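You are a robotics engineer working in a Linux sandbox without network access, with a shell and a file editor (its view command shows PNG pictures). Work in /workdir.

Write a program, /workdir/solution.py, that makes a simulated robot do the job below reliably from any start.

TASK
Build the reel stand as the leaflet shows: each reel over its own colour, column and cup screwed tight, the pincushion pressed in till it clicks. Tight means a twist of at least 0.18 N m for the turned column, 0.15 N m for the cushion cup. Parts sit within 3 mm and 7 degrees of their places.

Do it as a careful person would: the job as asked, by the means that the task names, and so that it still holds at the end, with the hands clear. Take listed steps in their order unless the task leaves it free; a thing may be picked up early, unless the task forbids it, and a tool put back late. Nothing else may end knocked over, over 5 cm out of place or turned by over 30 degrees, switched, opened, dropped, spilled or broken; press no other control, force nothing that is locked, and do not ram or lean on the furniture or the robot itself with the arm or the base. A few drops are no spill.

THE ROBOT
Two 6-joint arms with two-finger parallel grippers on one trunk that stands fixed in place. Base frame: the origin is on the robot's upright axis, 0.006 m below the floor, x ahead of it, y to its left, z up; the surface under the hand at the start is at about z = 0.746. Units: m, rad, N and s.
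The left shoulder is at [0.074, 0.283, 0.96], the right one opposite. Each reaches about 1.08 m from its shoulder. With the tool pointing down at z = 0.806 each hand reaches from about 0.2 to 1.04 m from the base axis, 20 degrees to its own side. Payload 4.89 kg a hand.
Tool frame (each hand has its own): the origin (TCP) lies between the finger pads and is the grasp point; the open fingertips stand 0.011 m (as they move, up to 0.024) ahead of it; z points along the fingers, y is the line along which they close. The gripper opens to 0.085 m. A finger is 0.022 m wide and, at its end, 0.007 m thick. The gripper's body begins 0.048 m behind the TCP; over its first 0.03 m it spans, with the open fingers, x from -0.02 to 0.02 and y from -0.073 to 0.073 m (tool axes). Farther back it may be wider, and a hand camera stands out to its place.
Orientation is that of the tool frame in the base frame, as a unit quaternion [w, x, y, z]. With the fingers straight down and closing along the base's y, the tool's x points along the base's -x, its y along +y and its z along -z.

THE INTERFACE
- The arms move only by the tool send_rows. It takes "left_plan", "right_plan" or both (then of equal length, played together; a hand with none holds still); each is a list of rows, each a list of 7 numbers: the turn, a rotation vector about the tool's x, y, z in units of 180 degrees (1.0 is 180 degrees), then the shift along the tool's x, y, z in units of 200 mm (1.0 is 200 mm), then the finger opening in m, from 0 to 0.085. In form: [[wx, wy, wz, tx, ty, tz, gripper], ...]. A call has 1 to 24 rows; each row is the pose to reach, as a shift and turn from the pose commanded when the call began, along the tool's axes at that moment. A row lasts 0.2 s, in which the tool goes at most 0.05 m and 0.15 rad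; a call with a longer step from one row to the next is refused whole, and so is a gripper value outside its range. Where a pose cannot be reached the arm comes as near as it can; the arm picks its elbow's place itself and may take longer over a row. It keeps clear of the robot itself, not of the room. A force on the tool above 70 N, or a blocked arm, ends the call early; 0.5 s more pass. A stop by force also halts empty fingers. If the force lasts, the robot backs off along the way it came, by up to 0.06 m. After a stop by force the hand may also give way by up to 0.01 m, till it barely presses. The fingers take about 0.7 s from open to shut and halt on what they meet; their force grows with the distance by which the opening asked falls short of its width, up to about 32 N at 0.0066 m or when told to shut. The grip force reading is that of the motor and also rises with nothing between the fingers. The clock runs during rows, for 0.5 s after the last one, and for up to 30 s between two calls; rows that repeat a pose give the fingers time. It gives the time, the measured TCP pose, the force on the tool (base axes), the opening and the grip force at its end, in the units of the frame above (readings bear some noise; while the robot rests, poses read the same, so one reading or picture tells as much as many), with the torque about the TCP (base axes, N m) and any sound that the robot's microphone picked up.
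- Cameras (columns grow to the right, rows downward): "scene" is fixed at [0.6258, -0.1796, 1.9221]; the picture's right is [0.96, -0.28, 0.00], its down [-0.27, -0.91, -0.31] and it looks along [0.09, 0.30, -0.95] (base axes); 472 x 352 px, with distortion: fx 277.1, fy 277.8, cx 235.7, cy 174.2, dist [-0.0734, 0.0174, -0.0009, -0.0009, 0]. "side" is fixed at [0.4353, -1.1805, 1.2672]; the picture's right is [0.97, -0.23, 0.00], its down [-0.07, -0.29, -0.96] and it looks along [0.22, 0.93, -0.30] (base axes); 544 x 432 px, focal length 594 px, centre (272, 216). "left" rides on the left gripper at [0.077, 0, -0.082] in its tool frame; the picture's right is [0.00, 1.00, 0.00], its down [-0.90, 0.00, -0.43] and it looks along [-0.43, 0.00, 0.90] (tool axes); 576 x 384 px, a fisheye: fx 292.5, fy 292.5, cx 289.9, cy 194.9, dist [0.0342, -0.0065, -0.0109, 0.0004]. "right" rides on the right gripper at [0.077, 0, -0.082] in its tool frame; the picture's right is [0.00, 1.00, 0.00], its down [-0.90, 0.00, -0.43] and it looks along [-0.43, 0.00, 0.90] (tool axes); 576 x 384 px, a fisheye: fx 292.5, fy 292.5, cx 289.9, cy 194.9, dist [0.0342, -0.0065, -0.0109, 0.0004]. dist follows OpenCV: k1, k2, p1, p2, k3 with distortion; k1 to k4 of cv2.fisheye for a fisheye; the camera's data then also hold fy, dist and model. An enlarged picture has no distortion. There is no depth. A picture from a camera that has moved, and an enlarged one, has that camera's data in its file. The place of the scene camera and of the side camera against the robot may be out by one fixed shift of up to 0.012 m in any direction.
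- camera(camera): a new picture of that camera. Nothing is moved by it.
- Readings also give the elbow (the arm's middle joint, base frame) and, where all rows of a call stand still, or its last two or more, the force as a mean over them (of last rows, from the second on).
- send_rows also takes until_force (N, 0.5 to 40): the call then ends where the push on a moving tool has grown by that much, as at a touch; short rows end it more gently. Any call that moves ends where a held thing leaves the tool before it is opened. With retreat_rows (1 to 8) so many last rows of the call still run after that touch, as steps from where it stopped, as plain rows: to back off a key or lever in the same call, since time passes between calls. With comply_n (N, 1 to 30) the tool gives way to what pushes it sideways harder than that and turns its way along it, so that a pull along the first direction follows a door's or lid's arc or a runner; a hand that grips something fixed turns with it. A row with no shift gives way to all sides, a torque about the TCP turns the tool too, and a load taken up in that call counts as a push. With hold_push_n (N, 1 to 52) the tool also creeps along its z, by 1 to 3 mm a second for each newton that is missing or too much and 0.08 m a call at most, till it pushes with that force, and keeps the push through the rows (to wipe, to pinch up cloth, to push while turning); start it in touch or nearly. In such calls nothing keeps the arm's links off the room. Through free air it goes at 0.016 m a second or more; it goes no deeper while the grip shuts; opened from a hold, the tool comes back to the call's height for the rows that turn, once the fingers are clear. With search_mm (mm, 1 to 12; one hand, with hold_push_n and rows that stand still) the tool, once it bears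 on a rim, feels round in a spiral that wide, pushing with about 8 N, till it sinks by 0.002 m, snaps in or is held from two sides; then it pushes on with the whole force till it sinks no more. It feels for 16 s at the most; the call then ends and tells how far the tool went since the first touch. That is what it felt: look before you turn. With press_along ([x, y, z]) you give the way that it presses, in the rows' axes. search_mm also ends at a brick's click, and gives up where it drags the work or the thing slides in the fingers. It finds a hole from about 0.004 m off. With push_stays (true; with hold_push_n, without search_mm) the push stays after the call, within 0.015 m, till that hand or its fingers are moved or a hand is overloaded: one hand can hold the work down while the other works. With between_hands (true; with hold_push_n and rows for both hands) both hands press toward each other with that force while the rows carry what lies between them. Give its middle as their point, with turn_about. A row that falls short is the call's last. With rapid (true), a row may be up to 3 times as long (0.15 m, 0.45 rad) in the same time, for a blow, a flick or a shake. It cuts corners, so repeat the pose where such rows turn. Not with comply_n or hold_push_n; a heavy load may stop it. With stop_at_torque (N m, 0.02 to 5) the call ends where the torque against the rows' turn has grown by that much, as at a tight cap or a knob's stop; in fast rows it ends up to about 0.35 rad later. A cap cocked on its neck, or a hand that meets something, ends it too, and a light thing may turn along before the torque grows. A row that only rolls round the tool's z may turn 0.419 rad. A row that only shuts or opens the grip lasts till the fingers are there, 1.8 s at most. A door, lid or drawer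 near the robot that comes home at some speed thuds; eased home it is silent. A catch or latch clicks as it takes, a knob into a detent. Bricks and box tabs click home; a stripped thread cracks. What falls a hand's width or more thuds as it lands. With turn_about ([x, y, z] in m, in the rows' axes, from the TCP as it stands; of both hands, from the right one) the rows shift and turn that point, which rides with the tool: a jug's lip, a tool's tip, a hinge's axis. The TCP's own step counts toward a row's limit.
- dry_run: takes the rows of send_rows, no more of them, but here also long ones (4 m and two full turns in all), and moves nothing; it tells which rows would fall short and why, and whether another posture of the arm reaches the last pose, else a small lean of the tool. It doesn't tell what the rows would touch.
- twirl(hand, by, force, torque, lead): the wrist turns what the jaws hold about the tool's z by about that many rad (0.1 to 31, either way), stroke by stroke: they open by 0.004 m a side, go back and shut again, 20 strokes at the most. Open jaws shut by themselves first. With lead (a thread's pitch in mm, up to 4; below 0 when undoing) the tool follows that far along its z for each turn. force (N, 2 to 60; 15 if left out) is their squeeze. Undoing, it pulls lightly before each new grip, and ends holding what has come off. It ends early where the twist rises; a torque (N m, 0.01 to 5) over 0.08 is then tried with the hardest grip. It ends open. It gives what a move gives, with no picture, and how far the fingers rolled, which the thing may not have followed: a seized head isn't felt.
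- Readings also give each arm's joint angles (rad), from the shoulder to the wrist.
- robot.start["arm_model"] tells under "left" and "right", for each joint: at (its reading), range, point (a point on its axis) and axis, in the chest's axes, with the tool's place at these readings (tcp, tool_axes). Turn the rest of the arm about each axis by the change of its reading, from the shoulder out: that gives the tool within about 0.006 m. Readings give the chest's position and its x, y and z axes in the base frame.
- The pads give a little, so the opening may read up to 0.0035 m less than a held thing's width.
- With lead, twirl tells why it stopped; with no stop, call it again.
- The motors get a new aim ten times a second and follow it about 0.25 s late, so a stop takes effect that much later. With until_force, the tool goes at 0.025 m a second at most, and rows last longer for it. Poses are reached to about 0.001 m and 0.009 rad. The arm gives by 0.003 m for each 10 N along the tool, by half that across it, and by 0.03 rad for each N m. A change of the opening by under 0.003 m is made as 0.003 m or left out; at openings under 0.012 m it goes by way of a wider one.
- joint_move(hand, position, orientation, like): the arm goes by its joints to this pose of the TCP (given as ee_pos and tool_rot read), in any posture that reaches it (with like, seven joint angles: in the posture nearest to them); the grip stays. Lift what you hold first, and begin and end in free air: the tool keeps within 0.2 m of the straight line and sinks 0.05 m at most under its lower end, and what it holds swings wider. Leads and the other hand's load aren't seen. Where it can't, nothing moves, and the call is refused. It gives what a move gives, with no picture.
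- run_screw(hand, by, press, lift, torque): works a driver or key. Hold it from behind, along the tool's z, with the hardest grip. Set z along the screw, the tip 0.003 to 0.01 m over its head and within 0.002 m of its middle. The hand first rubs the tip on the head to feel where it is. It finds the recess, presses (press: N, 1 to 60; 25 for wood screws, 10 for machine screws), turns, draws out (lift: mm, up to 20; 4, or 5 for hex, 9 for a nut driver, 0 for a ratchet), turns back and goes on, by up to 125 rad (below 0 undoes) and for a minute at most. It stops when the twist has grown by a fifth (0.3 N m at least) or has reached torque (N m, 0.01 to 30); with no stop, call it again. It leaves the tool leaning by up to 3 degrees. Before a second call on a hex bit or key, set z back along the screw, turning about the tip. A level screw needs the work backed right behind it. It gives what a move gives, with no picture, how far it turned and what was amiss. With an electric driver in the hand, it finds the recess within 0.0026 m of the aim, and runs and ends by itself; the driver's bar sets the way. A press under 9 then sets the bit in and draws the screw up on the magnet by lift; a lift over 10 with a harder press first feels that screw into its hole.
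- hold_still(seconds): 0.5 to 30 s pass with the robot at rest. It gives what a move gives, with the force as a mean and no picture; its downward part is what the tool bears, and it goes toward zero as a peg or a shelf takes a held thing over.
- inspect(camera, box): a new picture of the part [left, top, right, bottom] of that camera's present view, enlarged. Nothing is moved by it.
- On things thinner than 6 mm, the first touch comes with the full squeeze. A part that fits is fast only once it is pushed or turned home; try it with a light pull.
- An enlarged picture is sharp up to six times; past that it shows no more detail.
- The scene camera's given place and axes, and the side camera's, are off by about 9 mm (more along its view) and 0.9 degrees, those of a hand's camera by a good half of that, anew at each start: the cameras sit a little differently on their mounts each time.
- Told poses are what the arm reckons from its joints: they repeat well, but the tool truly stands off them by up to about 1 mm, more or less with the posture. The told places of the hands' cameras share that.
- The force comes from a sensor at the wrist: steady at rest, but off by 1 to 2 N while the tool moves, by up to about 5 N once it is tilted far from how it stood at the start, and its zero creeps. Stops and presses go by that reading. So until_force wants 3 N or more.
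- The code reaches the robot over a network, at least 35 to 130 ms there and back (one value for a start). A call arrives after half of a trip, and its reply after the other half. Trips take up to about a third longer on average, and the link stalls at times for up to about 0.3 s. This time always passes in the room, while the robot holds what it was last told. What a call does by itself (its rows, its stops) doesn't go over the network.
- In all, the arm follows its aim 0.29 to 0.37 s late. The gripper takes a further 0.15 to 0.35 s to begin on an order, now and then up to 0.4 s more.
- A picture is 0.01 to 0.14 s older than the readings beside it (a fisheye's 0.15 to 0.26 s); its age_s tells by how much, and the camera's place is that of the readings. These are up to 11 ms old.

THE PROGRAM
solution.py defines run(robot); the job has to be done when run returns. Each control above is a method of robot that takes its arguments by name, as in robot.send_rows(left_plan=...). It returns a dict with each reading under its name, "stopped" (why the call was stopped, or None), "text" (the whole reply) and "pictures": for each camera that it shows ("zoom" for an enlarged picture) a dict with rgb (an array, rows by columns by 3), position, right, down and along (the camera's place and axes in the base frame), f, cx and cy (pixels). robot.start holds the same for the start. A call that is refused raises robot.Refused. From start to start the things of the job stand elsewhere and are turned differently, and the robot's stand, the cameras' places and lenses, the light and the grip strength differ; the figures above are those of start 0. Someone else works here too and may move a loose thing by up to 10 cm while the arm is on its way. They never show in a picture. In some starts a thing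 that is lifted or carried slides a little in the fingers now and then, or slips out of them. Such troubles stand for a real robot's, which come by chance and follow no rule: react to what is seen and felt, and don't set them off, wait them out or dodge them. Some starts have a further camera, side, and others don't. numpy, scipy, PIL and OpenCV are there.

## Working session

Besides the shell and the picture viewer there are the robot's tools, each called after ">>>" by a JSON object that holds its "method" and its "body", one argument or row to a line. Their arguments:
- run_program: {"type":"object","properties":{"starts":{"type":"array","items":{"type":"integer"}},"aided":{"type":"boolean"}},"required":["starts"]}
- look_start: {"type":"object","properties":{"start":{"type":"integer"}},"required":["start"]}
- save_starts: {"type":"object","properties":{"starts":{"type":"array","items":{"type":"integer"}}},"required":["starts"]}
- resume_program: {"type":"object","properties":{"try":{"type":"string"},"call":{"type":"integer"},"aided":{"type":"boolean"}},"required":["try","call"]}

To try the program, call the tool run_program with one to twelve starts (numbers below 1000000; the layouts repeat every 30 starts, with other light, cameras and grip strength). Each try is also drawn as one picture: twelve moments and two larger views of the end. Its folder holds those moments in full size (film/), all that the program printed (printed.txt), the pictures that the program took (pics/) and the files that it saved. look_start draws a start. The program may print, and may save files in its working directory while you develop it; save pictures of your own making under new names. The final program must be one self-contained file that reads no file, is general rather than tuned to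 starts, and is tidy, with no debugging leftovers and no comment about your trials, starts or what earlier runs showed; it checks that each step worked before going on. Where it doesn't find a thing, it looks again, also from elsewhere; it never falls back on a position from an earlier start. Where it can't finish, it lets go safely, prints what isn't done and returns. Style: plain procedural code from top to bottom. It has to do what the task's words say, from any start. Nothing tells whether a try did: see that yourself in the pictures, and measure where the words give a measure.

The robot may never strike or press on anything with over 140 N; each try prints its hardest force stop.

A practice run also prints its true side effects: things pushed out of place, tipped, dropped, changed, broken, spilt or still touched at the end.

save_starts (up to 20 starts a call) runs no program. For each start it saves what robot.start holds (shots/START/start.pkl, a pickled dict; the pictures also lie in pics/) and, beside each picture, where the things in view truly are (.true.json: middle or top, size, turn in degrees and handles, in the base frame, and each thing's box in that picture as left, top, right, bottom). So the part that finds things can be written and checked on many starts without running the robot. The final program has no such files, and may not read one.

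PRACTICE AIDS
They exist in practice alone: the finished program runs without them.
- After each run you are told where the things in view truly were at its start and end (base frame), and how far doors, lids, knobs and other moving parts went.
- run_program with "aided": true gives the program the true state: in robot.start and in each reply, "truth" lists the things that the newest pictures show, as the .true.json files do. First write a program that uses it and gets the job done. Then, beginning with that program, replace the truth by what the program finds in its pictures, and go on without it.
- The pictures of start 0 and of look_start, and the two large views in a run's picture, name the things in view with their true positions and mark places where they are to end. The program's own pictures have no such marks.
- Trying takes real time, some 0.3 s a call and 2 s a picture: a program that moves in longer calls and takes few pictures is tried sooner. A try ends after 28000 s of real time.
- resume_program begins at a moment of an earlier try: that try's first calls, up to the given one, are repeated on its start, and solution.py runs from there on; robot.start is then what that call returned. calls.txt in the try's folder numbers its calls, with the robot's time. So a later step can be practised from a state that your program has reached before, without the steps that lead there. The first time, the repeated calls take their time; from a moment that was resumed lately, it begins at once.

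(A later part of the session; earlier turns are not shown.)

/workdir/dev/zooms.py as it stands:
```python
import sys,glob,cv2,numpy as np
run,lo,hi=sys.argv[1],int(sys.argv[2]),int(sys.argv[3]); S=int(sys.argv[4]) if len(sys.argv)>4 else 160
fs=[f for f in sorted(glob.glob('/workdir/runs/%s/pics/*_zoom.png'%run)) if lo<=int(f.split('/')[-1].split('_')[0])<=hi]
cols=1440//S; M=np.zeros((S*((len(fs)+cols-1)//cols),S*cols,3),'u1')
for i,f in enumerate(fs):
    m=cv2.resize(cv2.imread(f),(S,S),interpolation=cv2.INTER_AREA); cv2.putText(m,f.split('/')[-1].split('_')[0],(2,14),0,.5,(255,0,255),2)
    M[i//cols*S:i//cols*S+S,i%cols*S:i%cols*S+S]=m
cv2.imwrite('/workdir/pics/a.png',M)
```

View /workdir/pics/z285.png

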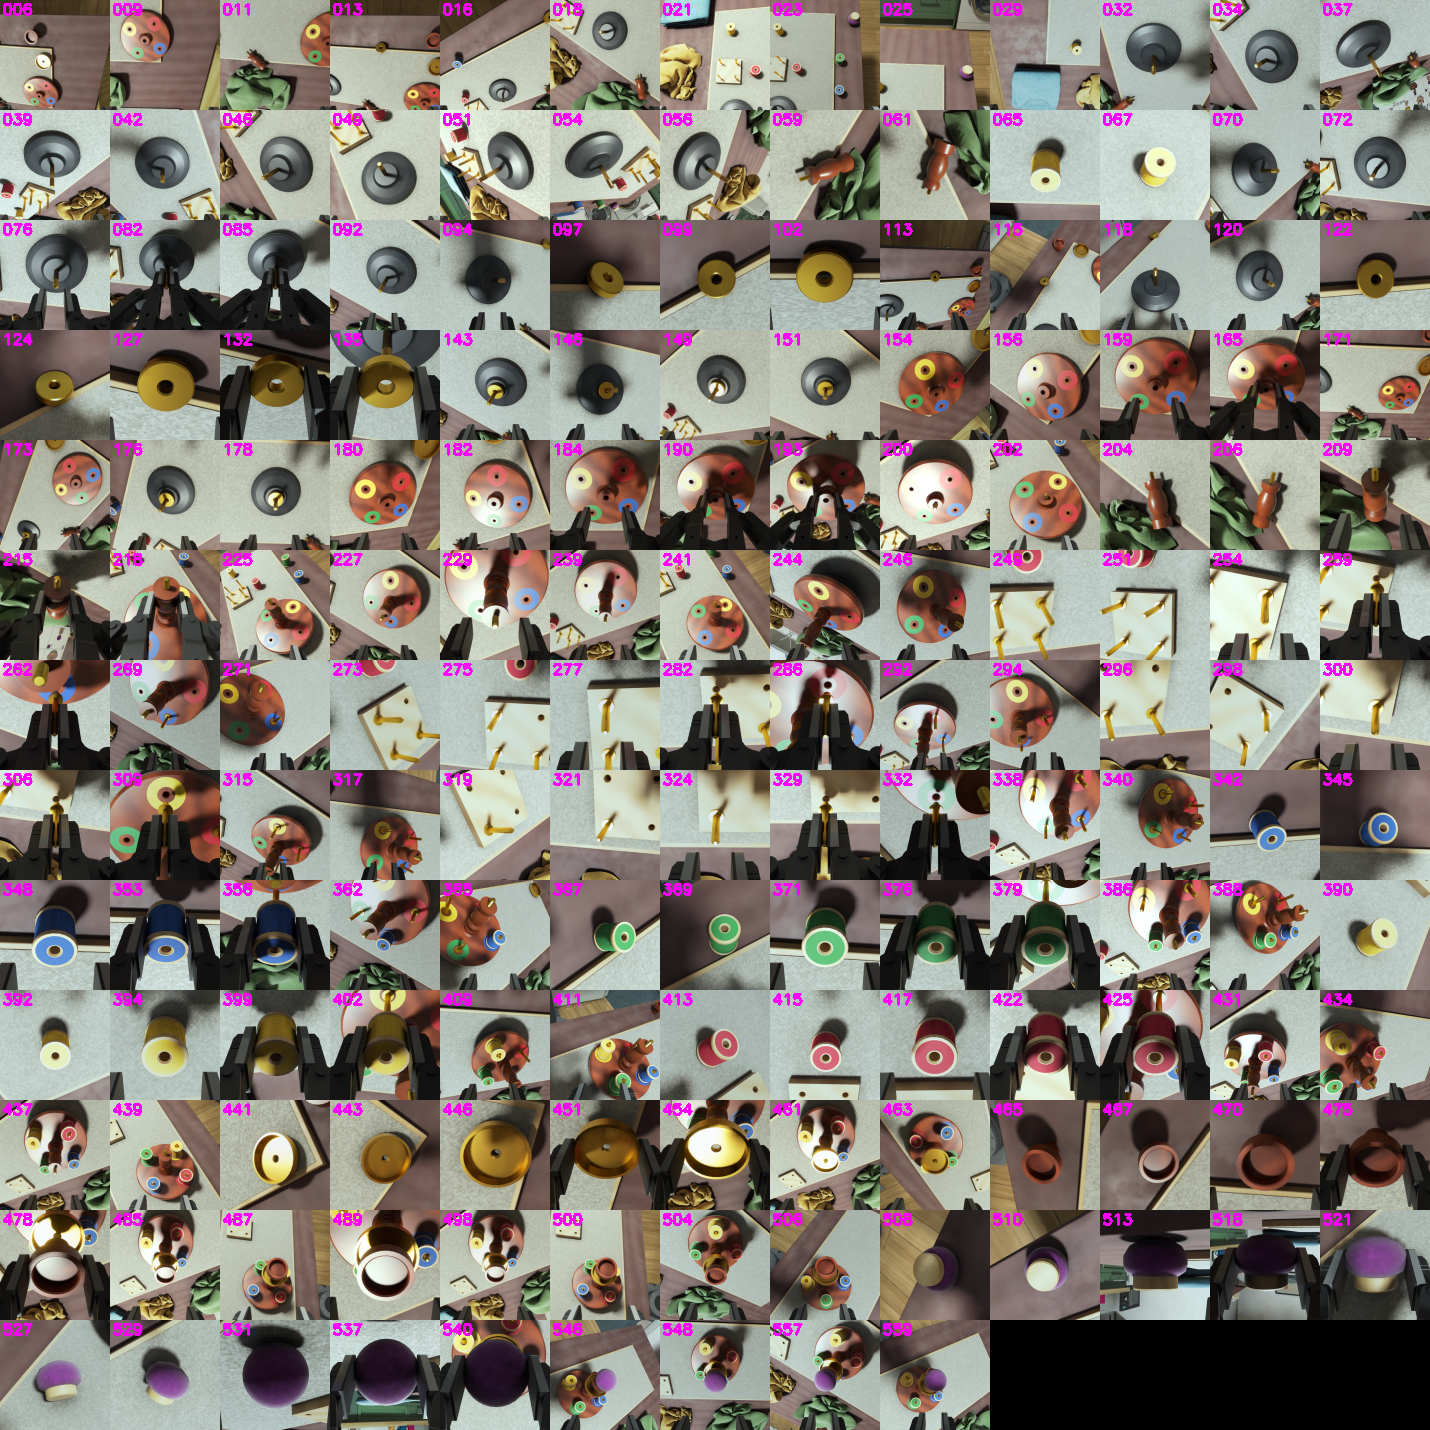

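View /workdir/pics/z279.png

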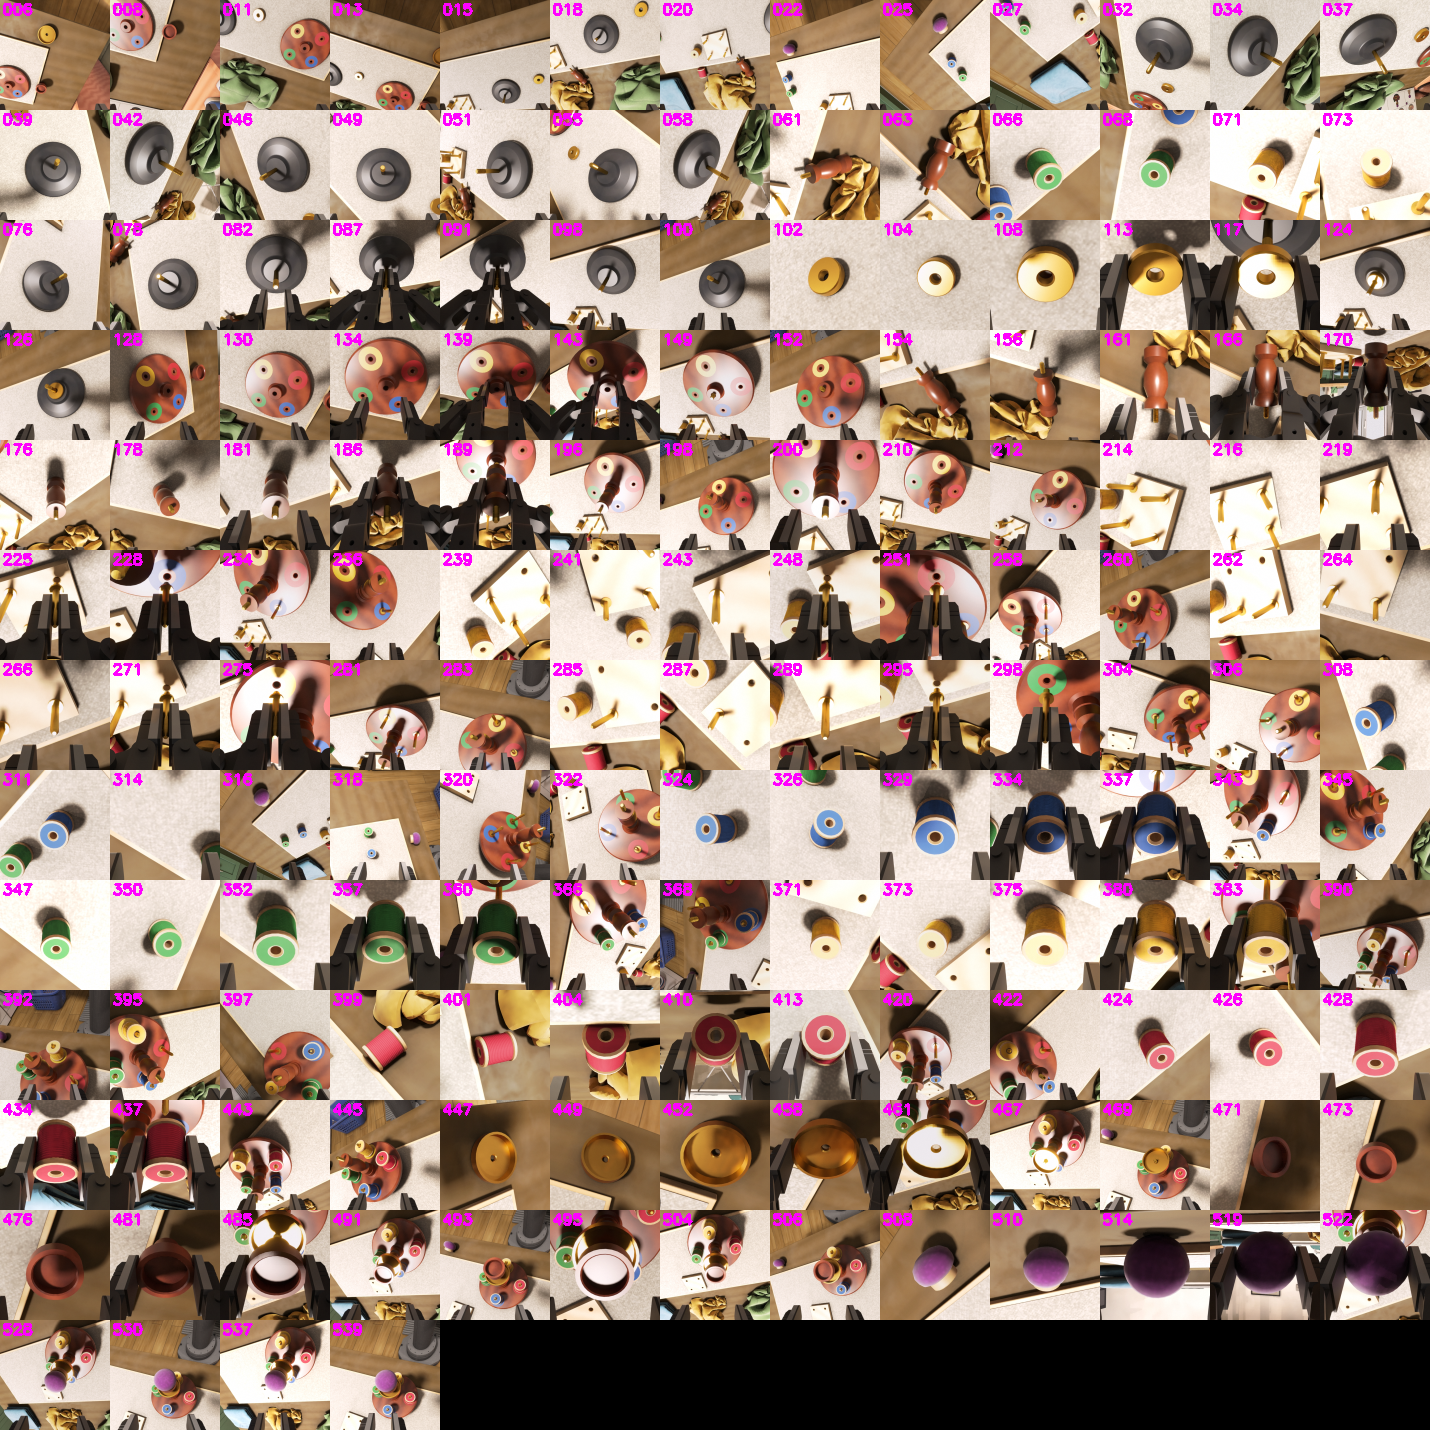

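```bash
cd /workdir && for s in 274 275 276 277 278 280 281 282 283 284; do python3 dev/zooms.py 039_start$s 0 600 102 && cp pics/a.png pics/z$s.png; done
```

```text
(no output)
```

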